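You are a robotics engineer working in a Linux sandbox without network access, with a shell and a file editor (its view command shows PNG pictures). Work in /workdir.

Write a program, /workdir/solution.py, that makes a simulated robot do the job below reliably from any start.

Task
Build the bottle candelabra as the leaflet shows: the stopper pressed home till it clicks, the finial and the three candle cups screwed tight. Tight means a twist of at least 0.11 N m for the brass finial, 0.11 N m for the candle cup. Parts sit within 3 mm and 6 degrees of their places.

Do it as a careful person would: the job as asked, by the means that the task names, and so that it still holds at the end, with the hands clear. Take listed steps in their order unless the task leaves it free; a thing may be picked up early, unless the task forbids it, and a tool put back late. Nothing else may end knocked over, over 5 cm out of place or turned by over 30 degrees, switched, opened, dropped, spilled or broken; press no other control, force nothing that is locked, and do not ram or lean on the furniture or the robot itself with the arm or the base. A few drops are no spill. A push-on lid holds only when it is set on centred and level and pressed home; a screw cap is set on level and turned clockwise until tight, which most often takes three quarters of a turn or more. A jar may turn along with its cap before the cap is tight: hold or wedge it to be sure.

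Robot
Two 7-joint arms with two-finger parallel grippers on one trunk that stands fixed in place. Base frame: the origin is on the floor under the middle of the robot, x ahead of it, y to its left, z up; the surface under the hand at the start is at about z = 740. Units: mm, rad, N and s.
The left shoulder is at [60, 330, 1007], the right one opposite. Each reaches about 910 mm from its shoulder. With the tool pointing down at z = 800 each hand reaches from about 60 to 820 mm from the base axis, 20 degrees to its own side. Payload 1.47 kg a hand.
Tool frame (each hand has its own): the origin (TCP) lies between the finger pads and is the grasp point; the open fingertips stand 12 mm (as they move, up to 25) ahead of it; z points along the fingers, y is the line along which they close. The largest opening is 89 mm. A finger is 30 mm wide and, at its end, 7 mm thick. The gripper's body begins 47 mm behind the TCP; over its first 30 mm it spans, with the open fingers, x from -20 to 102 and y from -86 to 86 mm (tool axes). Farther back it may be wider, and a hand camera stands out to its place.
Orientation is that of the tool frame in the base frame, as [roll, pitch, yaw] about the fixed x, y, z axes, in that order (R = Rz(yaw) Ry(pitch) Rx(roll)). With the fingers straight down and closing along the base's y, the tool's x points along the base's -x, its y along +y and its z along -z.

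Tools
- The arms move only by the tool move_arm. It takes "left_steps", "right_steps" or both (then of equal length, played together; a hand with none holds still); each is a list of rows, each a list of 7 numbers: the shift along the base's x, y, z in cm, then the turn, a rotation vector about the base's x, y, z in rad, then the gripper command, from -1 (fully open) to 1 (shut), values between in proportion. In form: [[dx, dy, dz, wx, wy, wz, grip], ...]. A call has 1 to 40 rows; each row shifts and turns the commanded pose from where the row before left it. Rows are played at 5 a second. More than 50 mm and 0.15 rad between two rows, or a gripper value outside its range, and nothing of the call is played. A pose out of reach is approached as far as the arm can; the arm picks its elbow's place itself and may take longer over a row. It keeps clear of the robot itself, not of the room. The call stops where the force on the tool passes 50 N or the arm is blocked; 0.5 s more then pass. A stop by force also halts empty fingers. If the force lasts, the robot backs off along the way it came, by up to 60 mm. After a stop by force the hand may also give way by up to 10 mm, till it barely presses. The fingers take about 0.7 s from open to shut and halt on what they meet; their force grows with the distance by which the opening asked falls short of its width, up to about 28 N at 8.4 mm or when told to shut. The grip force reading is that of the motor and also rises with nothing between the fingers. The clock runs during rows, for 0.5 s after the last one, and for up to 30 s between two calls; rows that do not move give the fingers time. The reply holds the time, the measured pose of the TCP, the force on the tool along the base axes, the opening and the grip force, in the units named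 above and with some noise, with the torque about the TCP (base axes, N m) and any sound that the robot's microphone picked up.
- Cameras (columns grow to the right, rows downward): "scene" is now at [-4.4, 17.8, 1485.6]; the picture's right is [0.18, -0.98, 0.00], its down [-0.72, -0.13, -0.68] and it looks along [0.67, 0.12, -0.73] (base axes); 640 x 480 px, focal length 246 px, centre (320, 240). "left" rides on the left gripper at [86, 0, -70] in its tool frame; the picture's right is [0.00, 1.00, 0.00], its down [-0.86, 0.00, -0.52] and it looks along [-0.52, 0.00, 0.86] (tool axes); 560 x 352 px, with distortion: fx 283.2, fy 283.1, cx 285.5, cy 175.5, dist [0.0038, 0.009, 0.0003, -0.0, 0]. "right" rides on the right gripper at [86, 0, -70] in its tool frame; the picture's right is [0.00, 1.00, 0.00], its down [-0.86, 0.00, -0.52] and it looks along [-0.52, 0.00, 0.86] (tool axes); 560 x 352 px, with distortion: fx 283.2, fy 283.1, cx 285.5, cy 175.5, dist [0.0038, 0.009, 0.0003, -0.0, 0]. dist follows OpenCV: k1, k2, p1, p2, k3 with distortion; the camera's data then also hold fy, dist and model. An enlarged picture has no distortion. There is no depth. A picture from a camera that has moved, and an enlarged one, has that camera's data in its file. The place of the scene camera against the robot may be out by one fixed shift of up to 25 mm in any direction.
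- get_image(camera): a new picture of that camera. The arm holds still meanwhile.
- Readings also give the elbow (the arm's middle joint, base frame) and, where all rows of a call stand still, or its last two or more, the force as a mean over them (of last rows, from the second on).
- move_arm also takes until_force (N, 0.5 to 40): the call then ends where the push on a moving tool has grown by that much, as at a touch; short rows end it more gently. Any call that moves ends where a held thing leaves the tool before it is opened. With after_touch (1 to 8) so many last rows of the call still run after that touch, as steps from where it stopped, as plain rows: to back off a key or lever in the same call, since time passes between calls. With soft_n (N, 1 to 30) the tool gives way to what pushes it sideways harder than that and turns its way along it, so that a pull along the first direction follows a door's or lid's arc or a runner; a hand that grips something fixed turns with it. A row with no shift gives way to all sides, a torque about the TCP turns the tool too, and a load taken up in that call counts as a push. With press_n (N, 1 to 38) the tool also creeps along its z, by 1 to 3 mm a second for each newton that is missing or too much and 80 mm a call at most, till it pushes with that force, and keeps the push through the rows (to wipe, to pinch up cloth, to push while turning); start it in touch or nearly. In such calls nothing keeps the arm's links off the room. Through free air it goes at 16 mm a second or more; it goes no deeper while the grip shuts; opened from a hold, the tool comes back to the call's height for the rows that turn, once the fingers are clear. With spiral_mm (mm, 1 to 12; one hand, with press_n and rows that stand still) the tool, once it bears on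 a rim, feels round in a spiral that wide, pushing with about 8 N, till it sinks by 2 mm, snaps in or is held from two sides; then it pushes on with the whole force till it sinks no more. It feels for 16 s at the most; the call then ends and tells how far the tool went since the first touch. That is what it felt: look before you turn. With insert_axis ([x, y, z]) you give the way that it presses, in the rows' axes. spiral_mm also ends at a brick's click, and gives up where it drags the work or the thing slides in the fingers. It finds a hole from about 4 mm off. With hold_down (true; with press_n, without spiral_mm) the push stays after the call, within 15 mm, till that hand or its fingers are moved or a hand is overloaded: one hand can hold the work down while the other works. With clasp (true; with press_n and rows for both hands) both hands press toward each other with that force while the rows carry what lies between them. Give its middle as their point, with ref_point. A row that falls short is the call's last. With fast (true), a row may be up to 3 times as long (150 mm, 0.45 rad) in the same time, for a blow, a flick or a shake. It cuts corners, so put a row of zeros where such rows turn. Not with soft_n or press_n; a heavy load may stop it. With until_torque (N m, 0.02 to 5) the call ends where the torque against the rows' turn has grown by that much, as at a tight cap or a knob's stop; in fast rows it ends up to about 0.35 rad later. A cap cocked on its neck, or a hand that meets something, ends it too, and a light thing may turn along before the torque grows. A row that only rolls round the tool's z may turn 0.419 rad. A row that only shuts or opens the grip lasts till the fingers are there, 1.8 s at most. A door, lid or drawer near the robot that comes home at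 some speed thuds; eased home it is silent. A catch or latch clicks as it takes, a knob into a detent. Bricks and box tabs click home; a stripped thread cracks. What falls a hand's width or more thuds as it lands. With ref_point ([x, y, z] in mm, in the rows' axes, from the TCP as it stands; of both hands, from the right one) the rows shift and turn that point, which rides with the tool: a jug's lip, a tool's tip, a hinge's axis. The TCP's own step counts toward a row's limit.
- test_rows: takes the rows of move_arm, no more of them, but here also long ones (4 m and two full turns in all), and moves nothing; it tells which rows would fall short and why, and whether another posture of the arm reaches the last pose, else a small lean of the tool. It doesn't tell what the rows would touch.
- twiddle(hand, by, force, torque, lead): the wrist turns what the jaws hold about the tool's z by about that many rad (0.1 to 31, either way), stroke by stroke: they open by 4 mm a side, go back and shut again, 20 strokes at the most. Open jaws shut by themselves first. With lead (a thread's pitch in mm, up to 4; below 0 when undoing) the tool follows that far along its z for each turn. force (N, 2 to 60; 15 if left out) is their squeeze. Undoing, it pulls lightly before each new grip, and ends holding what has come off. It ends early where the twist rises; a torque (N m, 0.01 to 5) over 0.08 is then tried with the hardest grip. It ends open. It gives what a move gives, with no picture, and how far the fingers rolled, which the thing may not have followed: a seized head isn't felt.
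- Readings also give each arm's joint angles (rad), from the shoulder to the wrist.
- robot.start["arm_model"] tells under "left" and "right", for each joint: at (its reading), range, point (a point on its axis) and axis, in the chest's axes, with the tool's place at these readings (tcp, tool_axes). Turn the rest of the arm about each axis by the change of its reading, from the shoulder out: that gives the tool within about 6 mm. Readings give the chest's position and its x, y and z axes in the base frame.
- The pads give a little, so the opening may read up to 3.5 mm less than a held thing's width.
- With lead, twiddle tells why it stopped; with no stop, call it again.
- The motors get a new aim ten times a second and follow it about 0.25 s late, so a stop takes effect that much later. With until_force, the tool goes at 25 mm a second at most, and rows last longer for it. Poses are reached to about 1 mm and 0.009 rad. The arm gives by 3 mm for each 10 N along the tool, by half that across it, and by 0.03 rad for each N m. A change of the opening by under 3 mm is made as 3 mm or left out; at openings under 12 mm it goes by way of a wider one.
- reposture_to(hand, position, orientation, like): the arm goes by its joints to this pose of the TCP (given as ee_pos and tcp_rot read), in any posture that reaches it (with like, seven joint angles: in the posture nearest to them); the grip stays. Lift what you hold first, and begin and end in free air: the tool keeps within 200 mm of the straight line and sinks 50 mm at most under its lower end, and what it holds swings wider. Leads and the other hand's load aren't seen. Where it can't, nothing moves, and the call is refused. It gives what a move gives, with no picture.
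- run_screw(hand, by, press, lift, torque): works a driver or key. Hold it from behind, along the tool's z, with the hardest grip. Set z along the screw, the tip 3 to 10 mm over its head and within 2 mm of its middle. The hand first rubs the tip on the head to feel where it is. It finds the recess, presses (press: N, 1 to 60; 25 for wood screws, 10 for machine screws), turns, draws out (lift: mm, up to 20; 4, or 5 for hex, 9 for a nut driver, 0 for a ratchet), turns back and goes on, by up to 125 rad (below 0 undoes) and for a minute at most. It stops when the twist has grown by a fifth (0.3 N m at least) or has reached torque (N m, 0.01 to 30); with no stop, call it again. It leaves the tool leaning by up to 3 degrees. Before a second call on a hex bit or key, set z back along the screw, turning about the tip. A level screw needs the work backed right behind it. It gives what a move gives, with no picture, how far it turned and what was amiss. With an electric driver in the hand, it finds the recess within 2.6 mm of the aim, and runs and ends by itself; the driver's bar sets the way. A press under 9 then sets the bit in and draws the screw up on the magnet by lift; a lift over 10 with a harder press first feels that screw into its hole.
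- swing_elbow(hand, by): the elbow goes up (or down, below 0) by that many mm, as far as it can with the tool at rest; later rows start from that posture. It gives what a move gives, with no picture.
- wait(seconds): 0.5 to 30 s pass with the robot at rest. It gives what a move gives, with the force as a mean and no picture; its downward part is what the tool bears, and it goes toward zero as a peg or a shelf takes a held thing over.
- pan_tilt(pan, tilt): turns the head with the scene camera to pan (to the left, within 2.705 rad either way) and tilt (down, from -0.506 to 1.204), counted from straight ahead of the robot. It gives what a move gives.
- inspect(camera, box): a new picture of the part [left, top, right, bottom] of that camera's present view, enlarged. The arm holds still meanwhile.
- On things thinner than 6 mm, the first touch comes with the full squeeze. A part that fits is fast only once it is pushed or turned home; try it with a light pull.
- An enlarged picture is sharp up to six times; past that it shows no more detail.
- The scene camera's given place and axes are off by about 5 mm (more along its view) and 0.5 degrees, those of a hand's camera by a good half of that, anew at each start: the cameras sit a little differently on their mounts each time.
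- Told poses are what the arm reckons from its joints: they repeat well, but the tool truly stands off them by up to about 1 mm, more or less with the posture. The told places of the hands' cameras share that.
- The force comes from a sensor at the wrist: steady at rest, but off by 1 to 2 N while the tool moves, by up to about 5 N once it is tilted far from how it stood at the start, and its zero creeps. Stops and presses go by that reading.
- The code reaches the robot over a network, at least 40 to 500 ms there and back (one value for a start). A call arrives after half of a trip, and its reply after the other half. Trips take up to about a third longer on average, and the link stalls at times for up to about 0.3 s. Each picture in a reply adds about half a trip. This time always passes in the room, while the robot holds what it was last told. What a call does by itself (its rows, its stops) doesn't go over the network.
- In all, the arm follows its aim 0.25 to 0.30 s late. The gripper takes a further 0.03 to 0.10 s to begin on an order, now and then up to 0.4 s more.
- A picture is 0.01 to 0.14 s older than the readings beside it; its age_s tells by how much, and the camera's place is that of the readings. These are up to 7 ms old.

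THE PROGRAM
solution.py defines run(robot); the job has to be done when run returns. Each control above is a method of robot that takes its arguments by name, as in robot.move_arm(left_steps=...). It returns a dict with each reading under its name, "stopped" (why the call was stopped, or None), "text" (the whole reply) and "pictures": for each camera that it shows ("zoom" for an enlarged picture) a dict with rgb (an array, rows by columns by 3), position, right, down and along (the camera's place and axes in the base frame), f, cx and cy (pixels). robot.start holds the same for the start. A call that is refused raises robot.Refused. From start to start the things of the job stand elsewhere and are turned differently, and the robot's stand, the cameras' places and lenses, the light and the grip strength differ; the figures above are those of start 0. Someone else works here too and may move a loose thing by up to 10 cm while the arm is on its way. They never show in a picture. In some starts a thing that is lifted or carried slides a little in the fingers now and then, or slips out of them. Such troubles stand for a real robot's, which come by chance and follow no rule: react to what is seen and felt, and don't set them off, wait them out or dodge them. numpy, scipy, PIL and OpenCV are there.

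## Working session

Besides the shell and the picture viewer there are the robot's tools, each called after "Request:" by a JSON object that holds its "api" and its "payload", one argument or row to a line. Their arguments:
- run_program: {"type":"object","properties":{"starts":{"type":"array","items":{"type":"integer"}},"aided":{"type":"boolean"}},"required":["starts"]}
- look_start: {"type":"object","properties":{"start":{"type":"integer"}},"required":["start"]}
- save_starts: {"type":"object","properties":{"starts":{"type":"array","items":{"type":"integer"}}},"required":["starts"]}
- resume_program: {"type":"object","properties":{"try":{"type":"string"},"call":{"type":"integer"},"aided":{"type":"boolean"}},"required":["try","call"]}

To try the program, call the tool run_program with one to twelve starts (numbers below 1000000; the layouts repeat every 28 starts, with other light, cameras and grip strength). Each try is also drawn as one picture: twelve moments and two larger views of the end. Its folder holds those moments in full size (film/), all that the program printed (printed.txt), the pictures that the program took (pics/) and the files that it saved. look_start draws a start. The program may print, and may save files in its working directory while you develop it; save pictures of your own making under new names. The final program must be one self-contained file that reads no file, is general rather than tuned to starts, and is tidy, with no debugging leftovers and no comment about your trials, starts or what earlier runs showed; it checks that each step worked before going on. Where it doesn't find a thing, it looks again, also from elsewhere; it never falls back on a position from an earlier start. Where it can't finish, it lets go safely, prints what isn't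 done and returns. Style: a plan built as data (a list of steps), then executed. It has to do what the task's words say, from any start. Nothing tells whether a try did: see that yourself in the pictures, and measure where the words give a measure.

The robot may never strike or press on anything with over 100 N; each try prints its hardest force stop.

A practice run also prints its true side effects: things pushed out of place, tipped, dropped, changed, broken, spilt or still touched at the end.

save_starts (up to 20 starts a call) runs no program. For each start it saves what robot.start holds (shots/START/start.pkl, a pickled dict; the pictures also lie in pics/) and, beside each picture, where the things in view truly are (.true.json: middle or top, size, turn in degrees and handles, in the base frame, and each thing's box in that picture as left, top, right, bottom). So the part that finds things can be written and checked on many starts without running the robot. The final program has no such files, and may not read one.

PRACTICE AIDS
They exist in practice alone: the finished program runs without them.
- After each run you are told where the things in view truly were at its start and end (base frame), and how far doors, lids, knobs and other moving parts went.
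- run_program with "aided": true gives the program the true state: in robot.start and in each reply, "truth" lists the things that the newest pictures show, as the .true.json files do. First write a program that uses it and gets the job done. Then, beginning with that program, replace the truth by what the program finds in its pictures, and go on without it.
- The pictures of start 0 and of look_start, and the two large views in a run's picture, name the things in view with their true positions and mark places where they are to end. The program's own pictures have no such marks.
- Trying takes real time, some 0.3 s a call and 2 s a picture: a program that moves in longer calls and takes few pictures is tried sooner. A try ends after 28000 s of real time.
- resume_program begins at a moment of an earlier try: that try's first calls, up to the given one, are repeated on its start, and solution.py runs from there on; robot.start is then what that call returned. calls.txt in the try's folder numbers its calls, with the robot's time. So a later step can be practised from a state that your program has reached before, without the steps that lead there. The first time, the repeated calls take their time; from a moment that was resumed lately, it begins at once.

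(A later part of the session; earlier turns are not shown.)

View /tmp/m.png

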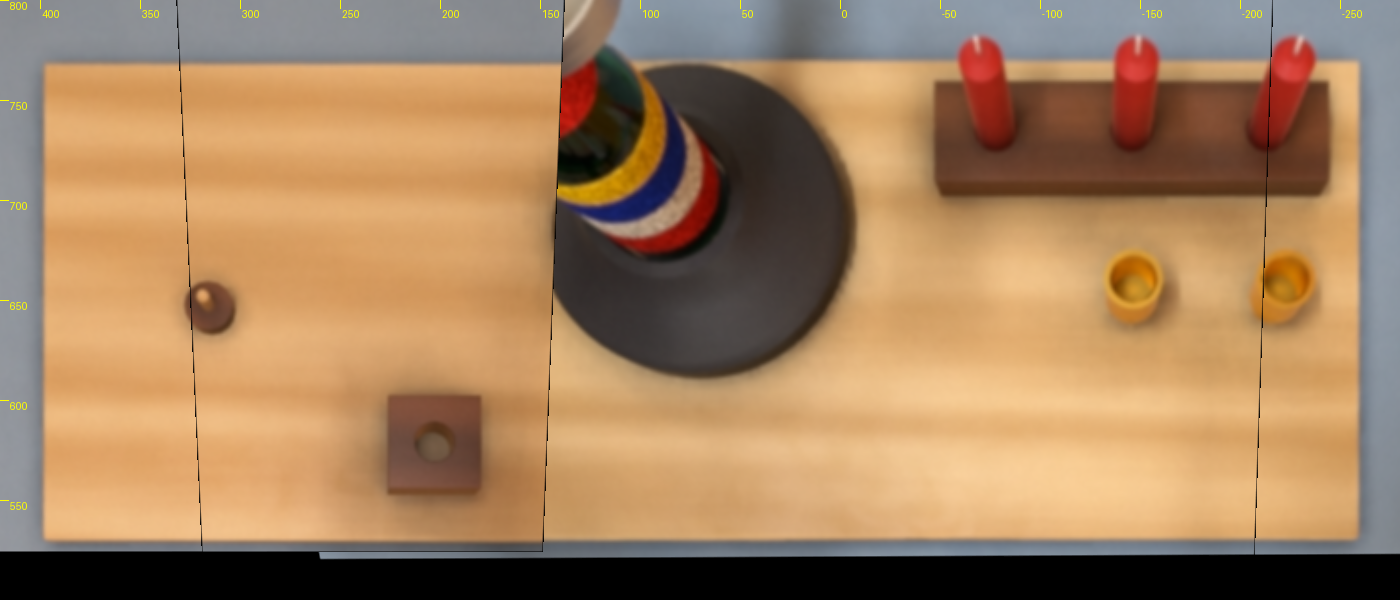

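```bash
cd /workdir && wc -l src/* && cat src/00_head.py src/10_shapes.py src/11_parts.py
```

```text
   38 src/00_head.py
   90 src/10_shapes.py
   35 src/11_parts.py
  222 src/20_vision.py
   59 src/22_search.py
   40 src/28_arm.py
  265 src/30_hands.py
   61 src/40_kit.py
  269 src/50_bench.py
  177 src/55_handling.py
  196 src/60_job.py
   48 src/70_plan.py
 1500 total
"""Builds the bottle candelabra of the leaflet.

Every part is a turned body of known profile. It is found by laying that
profile's edges over a picture, first in a coarse search and then in a
least-squares fit. PLAN, at the end of the file, lists the steps.
Units are mm, degrees, N and N m unless a name says otherwise.
"""
from dataclasses import dataclass, field, replace
from itertools import product

import cv2
import numpy as np
from scipy.ndimage import maximum_filter1d
from scipy.spatial.transform import Rotation

UP = np.array([0.0, 0.0, 1.0])


def heading(azimuth):
    return np.stack([np.cos(np.radians(azimuth)), np.sin(np.radians(azimuth)), 0.0 * azimuth], -1)


def unit(v):
    return v / np.maximum(np.linalg.norm(v, axis=-1, keepdims=True), 1e-9)


def turn(axis, degrees):
    return Rotation.from_rotvec(np.radians(degrees) * unit(np.asarray(axis, float))).as_matrix()


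def level(v):
    return np.array([v[0], v[1], 0.0])


def wrap(degrees, period=360.0):
    return (degrees + period / 2) % period - period / 2


# ---------------------------------------------------------------- the parts' shapes

class Shape:
    """A set of cone rings. A profile runs from the bottom, up the outside, to the inside.

    Its points are (radius, height, drawn); drawn says whether the circle
    there shows as a line even where it isn't part of the contour.
    """

    def __init__(self, *solids):
        rings, corners = [], []
        for profile, origin, axis in solids:
            axis = unit(np.asarray(axis, float))
            points = np.array(profile, float)
            normals = unit(np.diff(points[:, :2], axis=0))[:, ::-1] * [1, -1]
            for (r0, z0, _), (r1, z1, _) in zip(points, points[1:]):
                rings.append([*origin, *axis, r0, z0, r1, z1 if z1 != z0 else z0 + 0.02])
            for point, before, after in zip(points[1:], normals, normals[1:]):
                corners.append([*origin, *axis, *point, *before, *after])
        self.rings, self.corners = np.array(rings), np.array(corners)
        self.core = self.rings[:, :3] + self.rings[:, 3:6] * self.rings[:, [7, 9]].mean(1, keepdims=True)
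        self.core[:, :2] += 0.3 * self.rings[:, [6, 8]].sum(1, keepdims=True) * heading(137 * np.arange(len(rings)))[:, :2]
        which, share = spread_over(np.abs(self.rings[:, 9] - self.rings[:, 7]) / 8)
        which = np.r_[which, np.tile(np.arange(len(rings)), 2)]
        share = np.r_[share[:, 0], np.repeat([0, 1], len(rings))][:, None]
        r, z = np.split((1 - share) * self.rings[which, 6:8] + share * self.rings[which, 8:], 2, axis=1)
        self.hoops = np.unique(np.c_[self.rings[which, :3] + z * self.rings[which, 3:6], self.rings[which, 3:6], r], axis=0)
        self.height = float(self.hoops[:, 2].max())
        self.radius = float((np.hypot(*self.hoops[:, :2].T) + self.hoops[:, 6]).max())

    def outline(self, eye, spacing):
        """Points, tangents and outward normals of the lines that an eye may see."""
        return [np.concatenate(pair) for pair in zip(self.circles(eye, spacing), self.flanks(eye, spacing))]

    def circles(self, eye, spacing):
        which, share = spread_over(np.maximum(2, 2 * np.pi * self.corners[:, 6] / spacing))
        origin, axis, r, z, drawn, before, after = np.split(self.corners[which], [3, 6, 7, 8, 9, 11], axis=1)
        u = unit(np.cross(axis, [0.6, 0.8, 0.0]))
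        out = np.cos(2 * np.pi * share) * u + np.sin(2 * np.pi * share) * np.cross(axis, u)
        points = origin + z * axis + r * out
        before, after = (n[:, :1] * out + n[:, 1:] * axis for n in (before, after))
        facing = [(n * (eye - points)).sum(1) > 0 for n in (before, after)]
        keep = (facing[0] != facing[1]) | (facing[0] & (drawn[:, 0] > 0))
        return points[keep], np.cross(axis, out)[keep], unit(before + after)[keep]

    def flanks(self, eye, spacing):
        origin, axis, r0, z0, r1, z1 = np.split(np.tile(self.rings, (2, 1)), [3, 6, 7, 8, 9], axis=1)
        side = np.repeat([[-1], [1]], len(self.rings), axis=0)
        length = np.hypot(r1 - r0, z1 - z0)
        nr, nz = (z1 - z0) / length, (r0 - r1) / length
        height = ((eye - origin) * axis).sum(1, keepdims=True)
        aside = eye - origin - height * axis
        cosine = (r0 - nz * (height - z0) / nr) / (np.linalg.norm(aside, axis=1, keepdims=True) + 1e-6)
        out = cosine * unit(aside) + side * np.sqrt(np.maximum(1 - cosine ** 2, 0)) * np.cross(axis, unit(aside))
        start, along = origin + z0 * axis + r0 * out, (r1 - r0) * out + (z1 - z0) * axis
        seen = np.linalg.norm(np.cross(along, unit(eye - start)), axis=1) / spacing
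        which, share = spread_over(np.where((nr[:, 0] > 0.05) & (np.abs(cosine[:, 0]) < 1), seen + 0.7, 0))
        return start[which] + share * along[which], unit(along)[which], (nr * out + nz * axis)[which]

    def hides(self, points, eye):
        """For each point: does the shape lie between it and the eye?"""
        origin, axis = self.rings[:, :3], self.rings[:, 3:6]
        r0, z0, r1, z1 = self.rings[:, 6:].T
        slope = (r1 - r0) / (z1 - z0)
        ray = unit(eye - points)
        start = points[:, None] - origin
        z, dz = (start * axis).sum(2), ray @ axis.T
        r, dr = r0 + slope * (z - z0), slope * dz
        a = 1 - dz ** 2 - dr ** 2
        b = (start * ray[:, None]).sum(2) - z * dz - r * dr
        root = b ** 2 - a * ((start ** 2).sum(2) - z ** 2 - r ** 2)
        hit = np.zeros(root.shape, bool)
        for sign in (-1, 1):
            t = (-b + sign * np.sqrt(np.maximum(root, 0))) / np.where(a == 0, 1e-12, a)
            share = (z + t * dz - z0) / (z1 - z0)
            hit |= (root > 0) & (t > 0.1) & (share >= 0) & (share <= 1)
        return hit.any(1)


def spread_over(counts):
    """Indices repeated by their counts, and for each its even share of the way from 0 to 1."""
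    counts = counts.astype(int)
    which = np.repeat(np.arange(len(counts)), counts)
    return which, ((np.arange(len(which)) - (np.cumsum(counts) - counts)[which] + 0.5) / counts[which])[:, None]


def lathe(*profile, at=(0, 0, 0), axis=(0, 0, 1)):
    return profile, at, axis


def bracket_shape():
    solids = [lathe((3.6, 0, 0), (12.6, 0, 1), (12.6, 16, 1), (3.6, 16, 1), (3.6, 0, 0))]
    bends = [(11, 9), (28, 5.2), (44, 4.1), (59, 6.1), (68.5, 13), (ARM, 21)]
    for arm in map(heading, (0, 120, 240)):
        knots = [r * arm + z * UP for r, z in bends]
        for a, b in zip(knots, knots[1:]):
            solids.append(lathe((3.3, 0, 0), (3.3, np.linalg.norm(b - a), 0), at=a, axis=b - a))
        solids.append(lathe(*STUD_PROFILE, at=ARM * arm))
    return Shape(*solids)


ARM = 72.0
STUD_PROFILE = (3.3, 20, 0), (10, 25.5, 0), (10, 28, 1), (2.9, 28, 1), (2.9, 35.6, 0), (2, 37, 1), (0, 37, 0)
STUD = Shape(lathe(*STUD_PROFILE))
FOOT = Shape(lathe((0, 0, 0), (74.8, 0, 1), (74.9, 11.9, 0), (70.5, 16.4, 0), (46.5, 23, 0), (38, 35.1, 1),
                   (31.4, 35.1, 1), (29.6, 33.4, 0), (29.6, 10.4, 1), (0, 10.4, 0)))
BOTTLE = Shape(lathe((0, 0, 0), (26.5, 0, 0), (28.9, 4.4, 0), (29.2, 31.6, 1), (29.3, 45.7, 1), (29.3, 58.1, 1),
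                     (29.4, 74, 1), (28.9, 86.7, 1), (25.8, 96, 0), (21.4, 104, 1), (15, 122.6, 1), (12.3, 133.4, 0),
                     (13.7, 136.3, 0), (13.7, 140.5, 0), (12.1, 143.4, 0), (13.1, 147.2, 0), (11.7, 150, 0),
                     (0, 150, 0)))
STOPPER = Shape(lathe((0, 0, 0), (6.6, 0, 1), (8.2, 3, 0), (8.2, 22, 0), (14.9, 22, 1), (14.9, 32.5, 1), (12.6, 33.8, 0),
                      (2.9, 33.8, 1), (2.9, 54.3, 0), (2, 55.8, 1), (0, 55.8, 0)))
BRACKET = bracket_shape()
FINIAL = Shape(lathe((0, 0, 0), (9.6, 0, 1), (11.1, 1.8, 0), (11, 14.2, 1), (7.9, 16, 0), (5.4, 16.2, 1),
                     (6.5, 22.2, 0), (4.9, 28.2, 0), (0, 32.2, 0)))
PAN = Shape(lathe((3.5, 0, 0), (20.9, 0, 1), (23.9, 3.3, 0), (23.9, 10.8, 1), (22.6, 10.8, 1), (22.6, 4, 0),
                  (19.5, 2.2, 0), (3.5, 2.2, 1), (3.5, 0, 0)))
CUP = Shape(lathe((0, 0, 0), (8.9, 0, 1), (9, 7.6, 0), (12.6, 12.5, 1), (12.6, 30.5, 0), (13.4, 33.4, 1),
                  (10.9, 33.4, 1), (9.8, 31, 0), (9.7, 13.6, 1), (0, 13.6, 0)))
CANDLE = Shape(lathe((0, 0, 0), (8, 0, 1), (9.3, 2, 0), (9.3, 66.4, 1), (4.5, 70.1, 0), (0.7, 70.6, 0),
                     (0.7, 77.2, 1), (0, 77.2, 0)))
FINGER_EDGES = [((-11, -0.15, -0.7), (11, -0.15, -0.7)), ((-15.1, 0, -33), (-15.1, 0, -4)),
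                ((15.1, 7.05, -16), (15.1, 7.05, -3)), ((15, 2.3, -1.3), (15, 6.3, -1.3))]
```

```bash
cd /workdir && cat src/28_arm.py src/30_hands.py src/40_kit.py
```

```text
# ---------------------------------------------------------------- the arms

ELBOW_UP = [0.0, 0.3, 0.0, 1.8, 0.0, 0.7, 0.0]                      # joint angles, rad
EASY_RANGES = np.array([[-2.1, 2.1], [-1.0, 1.6], [-1.4, 1.4], [0.65, 3.0], [-1.8, 1.8], [-1.5, 2.8], [-3.0, 3.0]])
ELBOW_OUT = 150.0


class Arm:
    """A model of an arm's joints. It follows a way as the robot does, with the least motion of the joints."""

    def __init__(self, model, chest):
        self.zero, self.axes, self.points = np.array(model["at"]), unit(np.array(model["axis"])), chest + model["point"]
        self.tool = chest + model["tcp"], np.transpose(model["tool_axes"])
        self.shoulder = self.points[0]

    def posed(self, angles):
        """The joints' points and axes, and the tool's place and axes."""
        R, shift, joints = np.eye(3), np.zeros(3), []
        spins = Rotation.from_rotvec(self.axes * (angles - self.zero)[:, None]).as_matrix()
        for point, axis, spin in zip(self.points, self.axes, spins):
            joints.append((shift + R @ point, R @ axis))
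            R = R @ spin
            shift = joints[-1][0] - R @ point
        return *np.swapaxes(joints, 0, 1), shift + R @ self.tool[0], R @ self.tool[1]

    def strain(self, angles, poses):
        """Over 1 if on that way a joint leaves its easy range, the elbow swings far out or the tool falls short."""
        worst = 0.0
        for pose in poses:
            for _ in range(4):
                points, axes, p, R = self.posed(angles)
                jacobian = np.c_[np.cross(axes, p - points) / 1000, axes].T
                error = np.r_[(pose.p - p) / 1000, Rotation.from_matrix(pose.R @ R.T).as_rotvec()]
                angles = angles + jacobian.T @ np.linalg.solve(jacobian @ jacobian.T + 4e-4 * np.eye(6), error)
            bent = np.abs(2 * angles - EASY_RANGES.sum(1)) / np.ptp(EASY_RANGES, axis=1)
            out = (abs(points[3, 1]) - abs(self.shoulder[1])) / ELBOW_OUT
            worst = max(worst, *bent, out, 200 * np.linalg.norm(error))
        return worst



# ---------------------------------------------------------------- the hands

SHOULDERS = {"left": np.array([60.0, 330.0, 1007.0]), "right": np.array([60.0, -330.0, 1007.0])}
AZIMUTH_RANGES = {"left": (-180, 120), "right": (-120, 180)}
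WRIST_BACK, WRIST_REACH = 247.0, 712.0
SOME_ROLL, MOST_ROLL = 0.5, 1.3                     # of the upper arm, rad
WIDE_OPEN, SHUT = 89.0, 0.0
ROW_SHIFT, ROW_TURN, CALL_ROWS = 40.0, 7.8, 40
CAMERA_PLACE = np.array([86.0, 0.0, -70.0])
CAMERA_AXES = unit(np.array([[0, 1, 0], [-0.856, 0, -0.517], [-0.517, 0, 0.856]]))
PICTURE_SIZE = np.array([560.0, 352.0])
FOCAL_LENGTH = 283.0
FINGERTIP_BOX = [90, 130, 480, 352]
HAND_BLOCKS = [((-20, -86, -77), (20, 86, -47)), ((20, -25, -100), (110, 25, -50)), ((-42, -42, -280), (42, 42, -85))]


class Mishap(Exception):
    """A step did not go as it should; it may be tried again."""


@dataclass(eq=False)
class Pose:
    """A tool pose with level jaws: the camera's side faces azimuth, and the fingers swing that way by tilt."""
    p: np.ndarray
    azimuth: float
    tilt: float

    @property
    def R(self):
        return turn(UP, self.azimuth) @ turn([0, -1, 0], self.tilt) @ np.diag([1.0, -1.0, -1.0])

    def shifted(self, shift):
        return replace(self, p=self.p + shift)

    def no_lower_than(self, height):
        return self.shifted(max(height - self.p[2], 0) * UP)

    def swung_to(self, azimuth, about):
        return Pose(about + turn(UP, azimuth - self.azimuth) @ (self.p - about), azimuth, self.tilt)


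def line(start, end, row_shift=ROW_SHIFT):
    """The poses, one for each row, that lead straight from start to end."""
    swing, tip = end.azimuth - start.azimuth, end.tilt - start.tilt
    count = int(np.ceil(max(np.linalg.norm(end.p - start.p) / row_shift, np.hypot(swing, tip) / ROW_TURN)))
    return [Pose(start.p + k * (end.p - start.p), start.azimuth + k * swing, start.tilt + k * tip)
            for k in np.arange(1, count + 1) / max(count, 1)]


def helix(start, azimuth, about, pitch=0.0):
    """The poses that swing start round the upright through about, as a screw of that pitch would."""
    count = int(np.ceil(abs(azimuth - start.azimuth) / ROW_TURN))
    return [start.swung_to(a, about).shifted(pitch * (a - start.azimuth) / 360 * UP)
            for a in np.linspace(start.azimuth, azimuth, count + 1)[1:]]


def upright_tilt(held):
    """The tilt at which a body, given in the tool frame, stands upright."""
    return float(np.degrees(np.arctan2(held.axis[0], -held.axis[2])))


def hand_points(opening):
    """Points all over a hand, in the tool frame."""
    fingers = [(block.low, block.high, 8) for block in finger_blocks(np.zeros(3), np.eye(3), opening)]
    points = []
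    for low, high, spacing in fingers + [(*block, 22) for block in HAND_BLOCKS]:
        ticks = [np.linspace(a, b, int((b - a) / spacing) + 2) for a, b in zip(low, high)]
        grid = np.stack(np.meshgrid(*ticks), -1).reshape(-1, 3)
        points.append(grid[((grid == low) | (grid == high)).sum(1) >= 2])
    return np.concatenate(points)


class Hand:
    """One arm with its gripper and camera. held is the body that it carries, in the tool frame."""

    def __init__(self, robot, readings, side):
        self.robot, self.readings, self.side = robot, readings, side
        self.arm = Arm(readings["arm_model"][side], np.array(readings["chest position"]))
        self.camera = CAMERA_PLACE, CAMERA_AXES
        self.opening, self.held = WIDE_OPEN, None
        self.aim = self.sent = None
        self.sync()

    def read(self, name):
        return np.array(self.readings[f"{self.side}_{name}"], float)

    @property
    def frame(self):
        return self.read("ee_pos"), Rotation.from_euler("xyz", self.read("tcp_rot")).as_matrix()

    @property
    def width(self):
        return float(self.read("width"))

    @property
    def push(self):
        """The upward force on the tool."""
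        return float(self.read("ft_force")[2])

    @property
    def roll(self):
        """How far the upper arm is rolled away from having the elbow on top."""
        return abs(self.read("joint angles")[2])

    @property
    def load(self):
        return self.held.out_of(*self.frame)

    @property
    def heard(self):
        return " ".join(row for row in self.readings["text"].splitlines() if row.startswith("heard"))

    def twist(self, about):
        """The torque against a clockwise turn round the upright through about."""
        return float((self.read("torque") + np.cross(self.frame[0] - about, self.read("ft_force")) / 1000)[2])

    def bearing(self, point):
        return float(np.degrees(np.arctan2(*(point - SHOULDERS[self.side])[1::-1])))

    def reaches(self, pose):
        low, high = AZIMUTH_RANGES[self.side]
        wrist = pose.p - WRIST_BACK * pose.R[:, 2]
        handy = abs(pose.tilt) < 5 or abs(pose.azimuth - self.bearing(pose.p)) <= 100
        return handy and low <= pose.azimuth <= high and np.linalg.norm(wrist - SHOULDERS[self.side]) <= WRIST_REACH

    def routes(self, goal):
        """Lists of poses that lead to goal: the direct one first, then some with a stop on the way."""
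        yield [self.aim, goal]
        for share, back, swing, tilt in product((0.5, 1, 0), (0, 110), (0, 35, -35), (15, 42)):
            p = self.aim.p + share * (goal.p - self.aim.p)
            stop = Pose(p - back * heading(self.bearing(p)), self.bearing(p) + swing, tilt)
            if self.reaches(stop.shifted(40 * UP)):
                yield [self.aim, stop, goal]

    def strain(self, poses):
        return self.arm.strain(self.read("joint angles"), poses)

    def sync(self):
        """Takes the measured pose as the one that further rows start from."""
        p, R = self.sent = self.frame
        middle = np.mean(AZIMUTH_RANGES[self.side])
        azimuth = middle + wrap(np.degrees(np.arctan2(R[0, 1], -R[1, 1])) - middle)
        self.aim = Pose(p, azimuth, np.degrees(np.arctan2(R[2, 0], -R[2, 2])))

    def row_for(self, item):
        """The row to a pose, or to an opening. Rows are played rounded, so each makes up for the last one's rest."""
        shift, twist = np.zeros(3), np.zeros(3)
        if isinstance(item, Pose):
            p, R = self.sent
            shift = np.round((item.p - p) / 10, 2)
            twist = np.round(Rotation.from_matrix(item.R @ R.T).as_rotvec(), 3)
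            self.aim, self.sent = item, (p + 10 * shift, Rotation.from_rotvec(twist).as_matrix() @ R)
        else:
            self.opening = item
        return [float(x) for x in (*shift, *twist, 1 - 2 * self.opening / WIDE_OPEN)]

    def call(self, tool, **arguments):
        try:
            self.readings.update(tool(**arguments))
        except self.robot.Refused as refusal:
            self.sync()
            raise Mishap(f"a call was refused: {refusal}") from refusal

    def reposture(self, pose):
        """Goes to pose with the elbow on top: there it is clear of the room, and no joint is near its end."""
        self.call(self.robot.reposture_to, hand=self.side, position=pose.p.tolist(),
                  orientation=Rotation.from_matrix(pose.R).as_euler("xyz").tolist(), like=ELBOW_UP)
        self.sync()
        if self.roll > MOST_ROLL:
            raise Mishap(f"the {self.side} elbow does not come up")

    def raise_elbow(self):
        """Brings the elbow back on top while the tool stays where it is."""
        if self.roll > SOME_ROLL:
            self.call(self.robot.swing_elbow, hand=self.side, by=200)
            self.sync()

    def play(self, items, **guard):
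        """Plays poses and openings in turn; tells whether the guard (until_force, until_torque) ended them."""
        for first in range(0, len(items), CALL_ROWS):
            rows = [self.row_for(item) for item in items[first:first + CALL_ROWS]]
            self.call(self.robot.move_arm, **{f"{self.side}_steps": rows}, **guard)
            stopped, missed = self.readings["stopped"], np.linalg.norm(self.frame[0] - self.aim.p)
            if stopped or (missed > 4 and np.linalg.norm(self.read("ft_force")) < 6):
                self.sync()
            if self.held and self.width < 3:
                self.held = None
                raise Mishap("the part slipped out of the fingers")
            if stopped and guard:
                return True
            if stopped or missed > 35:
                raise Mishap(f"the {self.side} hand did not get there: {stopped or 'out of reach'}")
        return False

    def move(self, pose, row_shift=ROW_SHIFT, **guard):
        return self.play(line(self.aim, pose, row_shift), **guard)

    def lift(self, height, row_shift=ROW_SHIFT, **guard):
        return self.move(self.aim.shifted(height * UP), row_shift, **guard)

    def settle(self, pose):
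        """Moves till the measured pose is the one asked: the joints stick a little."""
        self.move(pose)
        for _ in range(3):
            self.sync()
            if np.linalg.norm(level(pose.p - self.aim.p)) < 0.3 and abs(pose.p[2] - self.aim.p[2]) < 0.7:
                return
            self.move(pose)
        self.sync()

    def ease(self):
        """Takes back what the tool pushes or pulls with."""
        self.move(replace(self.aim, p=self.frame[0]))

    def descend(self, pose, row_shift, force):
        """Goes down to pose unless something bears against the tool; tells how far short it ended."""
        while self.move(pose, row_shift, until_force=force):
            before = self.aim.p[2]
            if self.move(pose, row_shift / 2, until_force=force) and before - self.aim.p[2] < 1.5:
                break
        return self.frame[0][2] - pose.p[2]

    def open(self, opening):
        self.held = None
        self.play([opening])

    def view(self, box, with_fingers=True):
        self.call(self.robot.inspect, camera=self.side, box=[float(x) for x in box])
        p, R = self.frame
        screens = finger_blocks(p, R, self.width) if with_fingers else ()
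        return View(self.readings["pictures"]["zoom"], p + R @ self.camera[0], self.camera[1] @ R.T, screens)

    def look_at(self, body, margin):
        """An enlarged view that holds the body and so much round it."""
        p, R = self.frame
        hoops = body.shape.hoops
        local = ((body.p + hoops[:, :3] @ body.R.T - p) @ R - self.camera[0]) @ self.camera[1].T
        scale = FOCAL_LENGTH / np.maximum(local[:, 2:], 20)
        pixels, radii = PICTURE_SIZE / 2 + scale * local[:, :2], scale * (hoops[:, 6:] + margin)
        low, high = np.clip([(pixels - radii).min(0), (pixels + radii).max(0)], 0, PICTURE_SIZE)
        half = PICTURE_SIZE / 2 * np.clip(((high - low + 16) / PICTURE_SIZE).max(), 1 / 6, 1)
        centre = np.clip((low + high) / 2, half, PICTURE_SIZE - half)
        return self.view([*(centre - half), *(centre + half)])

    def calibrate(self):
        """Finds how the camera truly sits on the hand, from where it sees the open fingertips."""
        self.open(WIDE_OPEN)
        view = self.view(FINGERTIP_BOX, with_fingers=False)
        tips = best_fit(view, Body(fingertips(self.width), *self.frame), (3, 3, 0.3, 0.3), start=5)
        if tips.match < 0.8:
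            raise Mishap(f"the {self.side} camera does not see its fingertips")
        self.camera = (view.eye - tips.p) @ tips.R, view.axes @ tips.R

    def discs(self, pose, opening):
        """Like Body.discs, for the hand and its load at that pose."""
        points = pose.p + hand_points(opening) @ pose.R.T
        discs = np.c_[points[:, :2], np.zeros(len(points)), points[:, 2], points[:, 2]]
        return np.r_[discs, self.held.out_of(pose.p, pose.R).discs()] if self.held else discs

    def pose_with_load_at(self, point, azimuth):
        """The pose at which the load stands upright with the middle of its bottom at point."""
        pose = Pose(point, azimuth, upright_tilt(self.held))
        return pose.shifted(-pose.R @ self.held.p)


# ---------------------------------------------------------------- the kit

@dataclass(eq=False)
class Kind:
    """How a part looks and how it is handled."""
    name: str
    colour: tuple           # least and most hue, saturation and value
    side: str               # the hand that fits it
    width: float            # between the pads
    grip: float             # height of the fingertips over its bottom
    leans: tuple = ()       # the leans in which it may lie after a fall
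    waist: float = 0.0      # like grip, for when it lies
    swing: float = -37.0    # the hand's azimuth, counted from the shoulder's bearing
    tilt: float = 0.0
    before: float = 0.0     # how far before its axis it is gripped
    raised: float = 0.0     # how high its holder keeps it over the board
    sunk: float = 0.0       # how much of it the holder hides


@dataclass(eq=False)
class Place:
    """Where a part belongs, in the frame of the part that takes it."""
    shape: Shape
    on: str
    seat: float             # the height of its bottom in the end
    play: float = 0.0       # how much higher it rests before it is pressed or screwed home
    thread: bool = False
    aside: tuple = (0.0, 0.0)


IRON = (-180, 0, 0), (180, 0.6, 0.42)
BRASS = (26, 0.62, 0.15), (62, 1, 1)
RED = (-15, 0.5, 0.1), (14, 1, 1)
TIN = (-180, 0, 0.3), (180, 0.7, 1)
GAUDY = (-180, 0.3, 0), (180, 1, 1)
KINDS = {
    FOOT: Kind("foot", IRON, "left", 150, 0),
    BOTTLE: Kind("bottle", GAUDY, "left", 26.9, 132, (90,), waist=62),
    STOPPER: Kind("stopper", BRASS, "left", 29.6, 24.5, (71, 90), waist=18, raised=2.4, sunk=21),
    BRACKET: Kind("bracket", IRON, "left", 6.7, -1.5, before=34, raised=8.4),
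    FINIAL: Kind("finial", BRASS, "left", 21.5, 4.0, (90,), waist=-1),
    PAN: Kind("pan", TIN, "right", 47.2, 2.7, (80, 180), waist=-10, swing=0, tilt=42),
    CUP: Kind("cup", BRASS, "right", 25.5, 14.4, (88, 180), waist=8, swing=35, tilt=42),
    CANDLE: Kind("candle", RED, "right", 18.7, 35, (90,), waist=25, swing=0, tilt=42, sunk=15),
}
ARMS = 1, 2, 3
PLACES = {
    "bottle": Place(BOTTLE, "foot", 10.4),
    "stopper": Place(STOPPER, "bottle", 128, play=1.5),
    "bracket": Place(BRACKET, "stopper", 33.8),
    "finial": Place(FINIAL, "stopper", 49.8, play=6, thread=True),
    **{f"stud {n}": Place(STUD, "bracket", 0, aside=ARM * heading(120 * (n - 1))[:2]) for n in ARMS},
    **{f"pan {n}": Place(PAN, f"stud {n}", 28) for n in ARMS},
    **{f"cup {n}": Place(CUP, f"stud {n}", 30.2, play=6.5, thread=True) for n in ARMS},
    **{f"candle {n}": Place(CANDLE, f"cup {n}", 13.6) for n in ARMS},
}
TABLE_TOP, BOARD_TOP = 740.0, 748.6
FLANGE_TOP = 33.8
PITCH = 1.0
```

```bash
cd /workdir && cat src/50_bench.py
```

```text
# ---------------------------------------------------------------- the bench: what is where, and moving about in it

RESTS = {"left": Pose(np.array([680.0, 470.0, 960.0]), 0, 25), "right": Pose(np.array([680.0, -400.0, 960.0]), 0, 25)}
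LOOKOUTS = [
    {"left": Pose(np.array([485.0, 230.0, 1030.0]), 0, 42), "right": Pose(np.array([485.0, -130.0, 1030.0]), 0, 42)},
    {"left": Pose(np.array([620.0, 360.0, 1030.0]), -25, 50), "right": Pose(np.array([620.0, -240.0, 1030.0]), 25, 50)},
    {"left": Pose(np.array([380.0, 260.0, 1000.0]), 0, 42), "right": Pose(np.array([380.0, -160.0, 1000.0]), 0, 42)},
]
LOOKOUT_BOXES = [0, 0, 340, 214], [220, 0, 560, 214]
SEEN, CONFIRMED, SURE = 0.56, 0.68, 0.8
NEAR_LOOKS = 4
LOOSE_SLACK, FITTED_SLACK, HELD_SLACK = (5, 1, 1, 5), (3, 0.7, 1.5, 3), (2, 2, 3, 3)
FALLEN_SLACK = 5, 6, 8, 10
CLEARANCE, HOLDER_CLEARANCE = 10.0, 45.0
BELLY = 55.0


def way_out(azimuth):
    """From a hold on the bottle to a place clear of the bracket."""
    return 35 * UP - 125 * heading(azimuth)


def bends(heights):
    """Where a string, drawn taut over this row of heights, begins, bends and ends."""
    places = [0]
    while len(ahead := heights[places[-1] + 1:]):
        slopes = (ahead - heights[places[-1]]) / np.arange(1, len(ahead) + 1)
        places.append(places[-1] + 1 + np.flatnonzero(slopes > slopes.max() - 0.05)[-1])
    return places


def resting_poses(shape, fallen):
    """The ways in which the shape may stand ready on the board, or lie on it after a fall."""
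    kind, poses = KINDS[shape], []
    for lean in (0, *kind.leans) if fallen else (0,):
        yaws = range(0, 120, 6) if shape is BRACKET else range(0, 360, 15) if lean % 180 else [0]
        for yaw in yaws:
            body = Body(shape, np.zeros(3), turn(UP, yaw) @ turn([0, 1, 0], lean))
            poses.append(body.resting_on(BOARD_TOP + (0 if fallen else kind.raised)))
    return poses


def grounded(part):
    """The part set on the table or on the board, unless it clearly rests on something higher."""
    if part.lowest > BOARD_TOP + 4:
        return part
    return part.resting_on(min(TABLE_TOP, BOARD_TOP, key=lambda top: abs(top - part.lowest)))


def covers(body, point):
    discs = body.discs()
    return (np.linalg.norm(discs[:, :2] - point[:2], axis=1) - discs[:, 2]).min() < 7


def holder(part):
    """What may hide the lower end of a part that stands ready."""
    sunk = KINDS[part.shape].sunk
    return [Block(part.p, np.eye(3), (-20, -20, -5), (20, 20, sunk))] if sunk and part.stands else []


class Bench:
    """The two hands and what they know: the loose parts, and the candelabra as far as it is built."""

    def __init__(self, robot):
        readings = dict(robot.start)
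        self.hands = {side: Hand(robot, readings, side) for side in SHOULDERS}
        self.loose, self.homes, self.built = [], [], []
        self.anchors, self.steadier, self.stale = {}, None, True

    def other(self, hand):
        return next(other for other in self.hands.values() if other is not hand)

    def body(self, name):
        """Where that part of the candelabra is, or is to be."""
        if name in self.anchors:
            return self.anchors[name]
        place = PLACES[name]
        base = self.body(place.on)
        return Body(place.shape, np.array([*place.aside, place.seat])).out_of(base.p, base.R)

    def anchor(self, name, seen):
        """Reckons the parts on top of this one from where it was seen."""
        height = self.body(name).p[2] if name in PLACES else BOARD_TOP
        yaw = wrap(seen.yaw, 120) if seen.shape is BRACKET else 0
        self.anchors[name] = Body(seen.shape, level(seen.middle) + height * UP, turn(UP, yaw))

    def bodies(self, but=None):
        """All that is known to be on the bench, except what stands where but does."""
        known = [self.body(name) for name in self.built] + self.loose
        return [body for body in known if not (but and body.shape is but.shape and distance(body, but) < 15)]

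    def wanted(self, shape):
        """How many parts of that shape are neither built in nor found."""
        unbuilt = sum(place.shape is shape for name, place in PLACES.items() if name not in self.built)
        return unbuilt - sum(body.shape is shape for body in self.loose)

    # -- seeing

    def locate(self, hand, guess, slack, reach=4.0, variants=()):
        """The body as the hand's camera sees it within about reach of the guess or a variant; None if it isn't."""
        others = [body for body in self.bodies(but=guess) if distance(body, guess) < 170]
        if guess.shape is STUD:
            others = [body for body in others if body.shape is not BRACKET]
        if hand.held and hand.held.shape is not guess.shape:
            others.append(hand.load)
        if slack is LOOSE_SLACK:
            others += holder(guess)
        view = hand.look_at(guess, reach + 2)
        if variants:
            guess = max((guess, *variants), key=lambda body: fit(view, body, slack, others, reach).match)
        body = best_fit(view, guess, slack, others, reach)
        return body if body.match >= SEEN else None

    def look_over(self, hand, guess, slack, reach=5.0, variants=(), swing=0.0):
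        """Like locate, from a place over the guess."""
        self.park(self.other(hand))
        azimuth = hand.bearing(guess.p) + swing
        height = guess.discs()[:, 4].max() + 50 + guess.shape.radius
        pose = Pose(level(guess.middle) + height * UP - 62 * heading(azimuth), azimuth, 42)
        self.approach(hand, pose.no_lower_than(self.headroom(hand, pose, WIDE_OPEN, 2 * CLEARANCE)), WIDE_OPEN)
        return self.locate(hand, guess, slack, reach, variants)

    def sightings(self, views, shape, fallen=False):
        """What looks like that shape in the views."""
        found, poses = [], resting_poses(shape, fallen)
        slack = FALLEN_SLACK if fallen else LOOSE_SLACK
        for view in views:
            centre = view.ground_point(BOARD_TOP)
            for guess in search(view, poses, KINDS[shape].colour, centre, 330, self.wanted(shape) + 2):
                found.append(best_fit(view, guess, slack, holder(guess), start=max(3.0, shape.radius / 15)))
        return [body for body in found if body.match >= SEEN]

    def look_round(self, lookouts):
        for hand in self.hands.values():
            self.park(hand)
        views = []
        for side, hand in self.hands.items():
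            hand.open(WIDE_OPEN)
            hand.reposture(lookouts[side])
            views += [hand.view(box) for box in LOOKOUT_BOXES]
            hand.reposture(RESTS[side])
        return views

    def survey(self):
        """Finds the foot and the loose parts; while any is missing, from further lookouts too."""
        self.loose = []
        for lookouts in LOOKOUTS:
            views = self.look_round(lookouts)
            if "bottle" not in self.built:
                feet = apart(self.sightings(views, FOOT), 0)
                if not feet:
                    continue
                self.anchor("foot", feet[0])
                self.built = ["foot"]
            for view in views:
                view.screens += [self.body(name) for name in self.built]
            for fallen in (False, True):
                self.admit([body for shape in KINDS if self.wanted(shape) for body in self.sightings(views, shape, fallen)])
            if not any(map(self.wanted, KINDS)):
                break
        if not self.built:
            raise Mishap("the foot is not to be seen")
        self.homes, self.stale = self.homes or list(self.loose), False

    def admit(self, sightings):
        """Counts the best sightings as loose parts. One that is unclear or has strayed is first seen from near."""
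        refuted = []
        for body in sorted(sightings, key=lambda body: (not self.trusts(body), -body.match)):
            taken = self.loose + [other for other in refuted if other.shape is body.shape]
            if not self.wanted(body.shape) or any(covers(other, body.middle) for other in taken):
                continue
            if self.trusts(body):
                self.loose.append(body)
            elif len(refuted) < NEAR_LOOKS:
                hand = min(self.hands.values(), key=lambda hand: abs(hand.bearing(body.p)))
                seen = self.look_over(hand, body, FALLEN_SLACK, 8, [body.flipped()])
                if seen and seen.match >= CONFIRMED:
                    self.loose.append(grounded(seen))
                else:
                    refuted.append(body)

    def trusts(self, body):
        at_home = not self.homes or any(home.shape is body.shape and distance(home, body) < 12 for home in self.homes)
        return at_home and body.stands and body.match >= SURE

    # -- moving

    def headroom(self, hand, pose, opening, clearance, but=None):
        """The least height at which the tool, otherwise posed like this, is so far clear of all that is known."""
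        own = hand.discs(pose, opening)
        height = -np.inf
        for body in self.bodies(but):
            if np.linalg.norm(level(body.p - pose.p)) < 360:
                discs = body.discs()
                gaps = np.linalg.norm(own[:, None, :2] - discs[:, :2], axis=2) - own[:, None, 2] - discs[:, 2]
                height = max(height, np.where(gaps < clearance, discs[:, 4] - own[:, None, 3], -np.inf).max())
        return pose.p[2] + height + clearance

    def corners(self, hand, stops, opening, but):
        """The corners of the lowest way over these stops that is clear of all that is known."""
        path, turns = stops[:1], []
        for stop in stops[1:]:
            path += line(path[-1], stop, 12)
            turns.append(len(path) - 1)
        needs = [max(self.headroom(hand, pose, opening, CLEARANCE, but),
                     pose.p[2] + BOARD_TOP + HOLDER_CLEARANCE - hand.discs(pose, opening)[:, 3].min()) for pose in path]
        heights = np.maximum(maximum_filter1d(needs, 3), [pose.p[2] for pose in path])
        peaks = bends(heights)
        return [path[k].no_lower_than(np.interp(k, peaks, heights[peaks])) for k in sorted({*peaks, *turns})]

    def travel(self, hand, goal, opening=None, but=None):
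        """Goes up, over all in the way and down to goal; by a detour if the direct way would strain the arm.

        The opening is taken once the hand is up.
        """
        self.release_bottle(hand)
        widest = hand.width if hand.held else max(hand.opening, opening or 0)
        ways = []
        for stops in hand.routes(goal):
            corners = self.corners(hand, stops, widest, but)
            rise = line(hand.aim, corners[0], 25)
            rest = [pose for a, b in zip(corners, corners[1:]) for pose in line(a, b) + [b]] + line(corners[-1], goal, 25)
            ways.append((hand.strain(rise + rest), rise, rest))
            if ways[-1][0] <= 1:
                break
        _, rise, rest = min(ways, key=lambda way: way[0])
        jaws = [] if opening in (None, hand.opening) else [opening]
        hand.play(rise + rise[-1:] + jaws + rest + rest[-1:])

    def approach(self, hand, goal, opening=None, but=None):
        """Like travel, but ends with the elbow on top. If that doesn't come up, the arm sets out anew from its rest."""
        self.travel(hand, goal, opening, but)
        hand.raise_elbow()
        if hand.roll > MOST_ROLL:
            self.park(hand)
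            self.travel(hand, goal, opening, but)
            hand.raise_elbow()

    def steady(self, hand):
        """Holds the bottle, coming in between two of the bracket's arms."""
        if self.steadier is hand:
            return
        azimuth = self.body("bracket").yaw
        self.travel(hand, Pose(self.body("bottle").at(BELLY) + way_out(azimuth), azimuth, 75), WIDE_OPEN)
        bottle = self.locate(hand, self.body("bottle"), FITTED_SLACK)
        if not bottle:
            raise Mishap("the bottle is not to be seen in the foot")
        self.steadier = hand
        hold = Pose(bottle.at(BELLY) - 3 * heading(azimuth), azimuth, 75)
        hand.move(hold, 20)
        hand.settle(hold)
        hand.play([SHUT])
        if abs(hand.width - 2 * BOTTLE.radius) > 5:
            raise Mishap("the hand does not hold the bottle")

    def release_bottle(self, hand):
        if self.steadier is hand:
            hand.open(WIDE_OPEN)
            self.steadier = None
            hand.move(hand.aim.shifted(way_out(hand.aim.azimuth)), 20)

    def park(self, hand):
        """Takes the hand out of the other one's way."""
        if np.linalg.norm(hand.aim.p - RESTS[hand.side].p) > 10:
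            self.travel(hand, RESTS[hand.side])
            hand.raise_elbow()
            hand.reposture(RESTS[hand.side])
```

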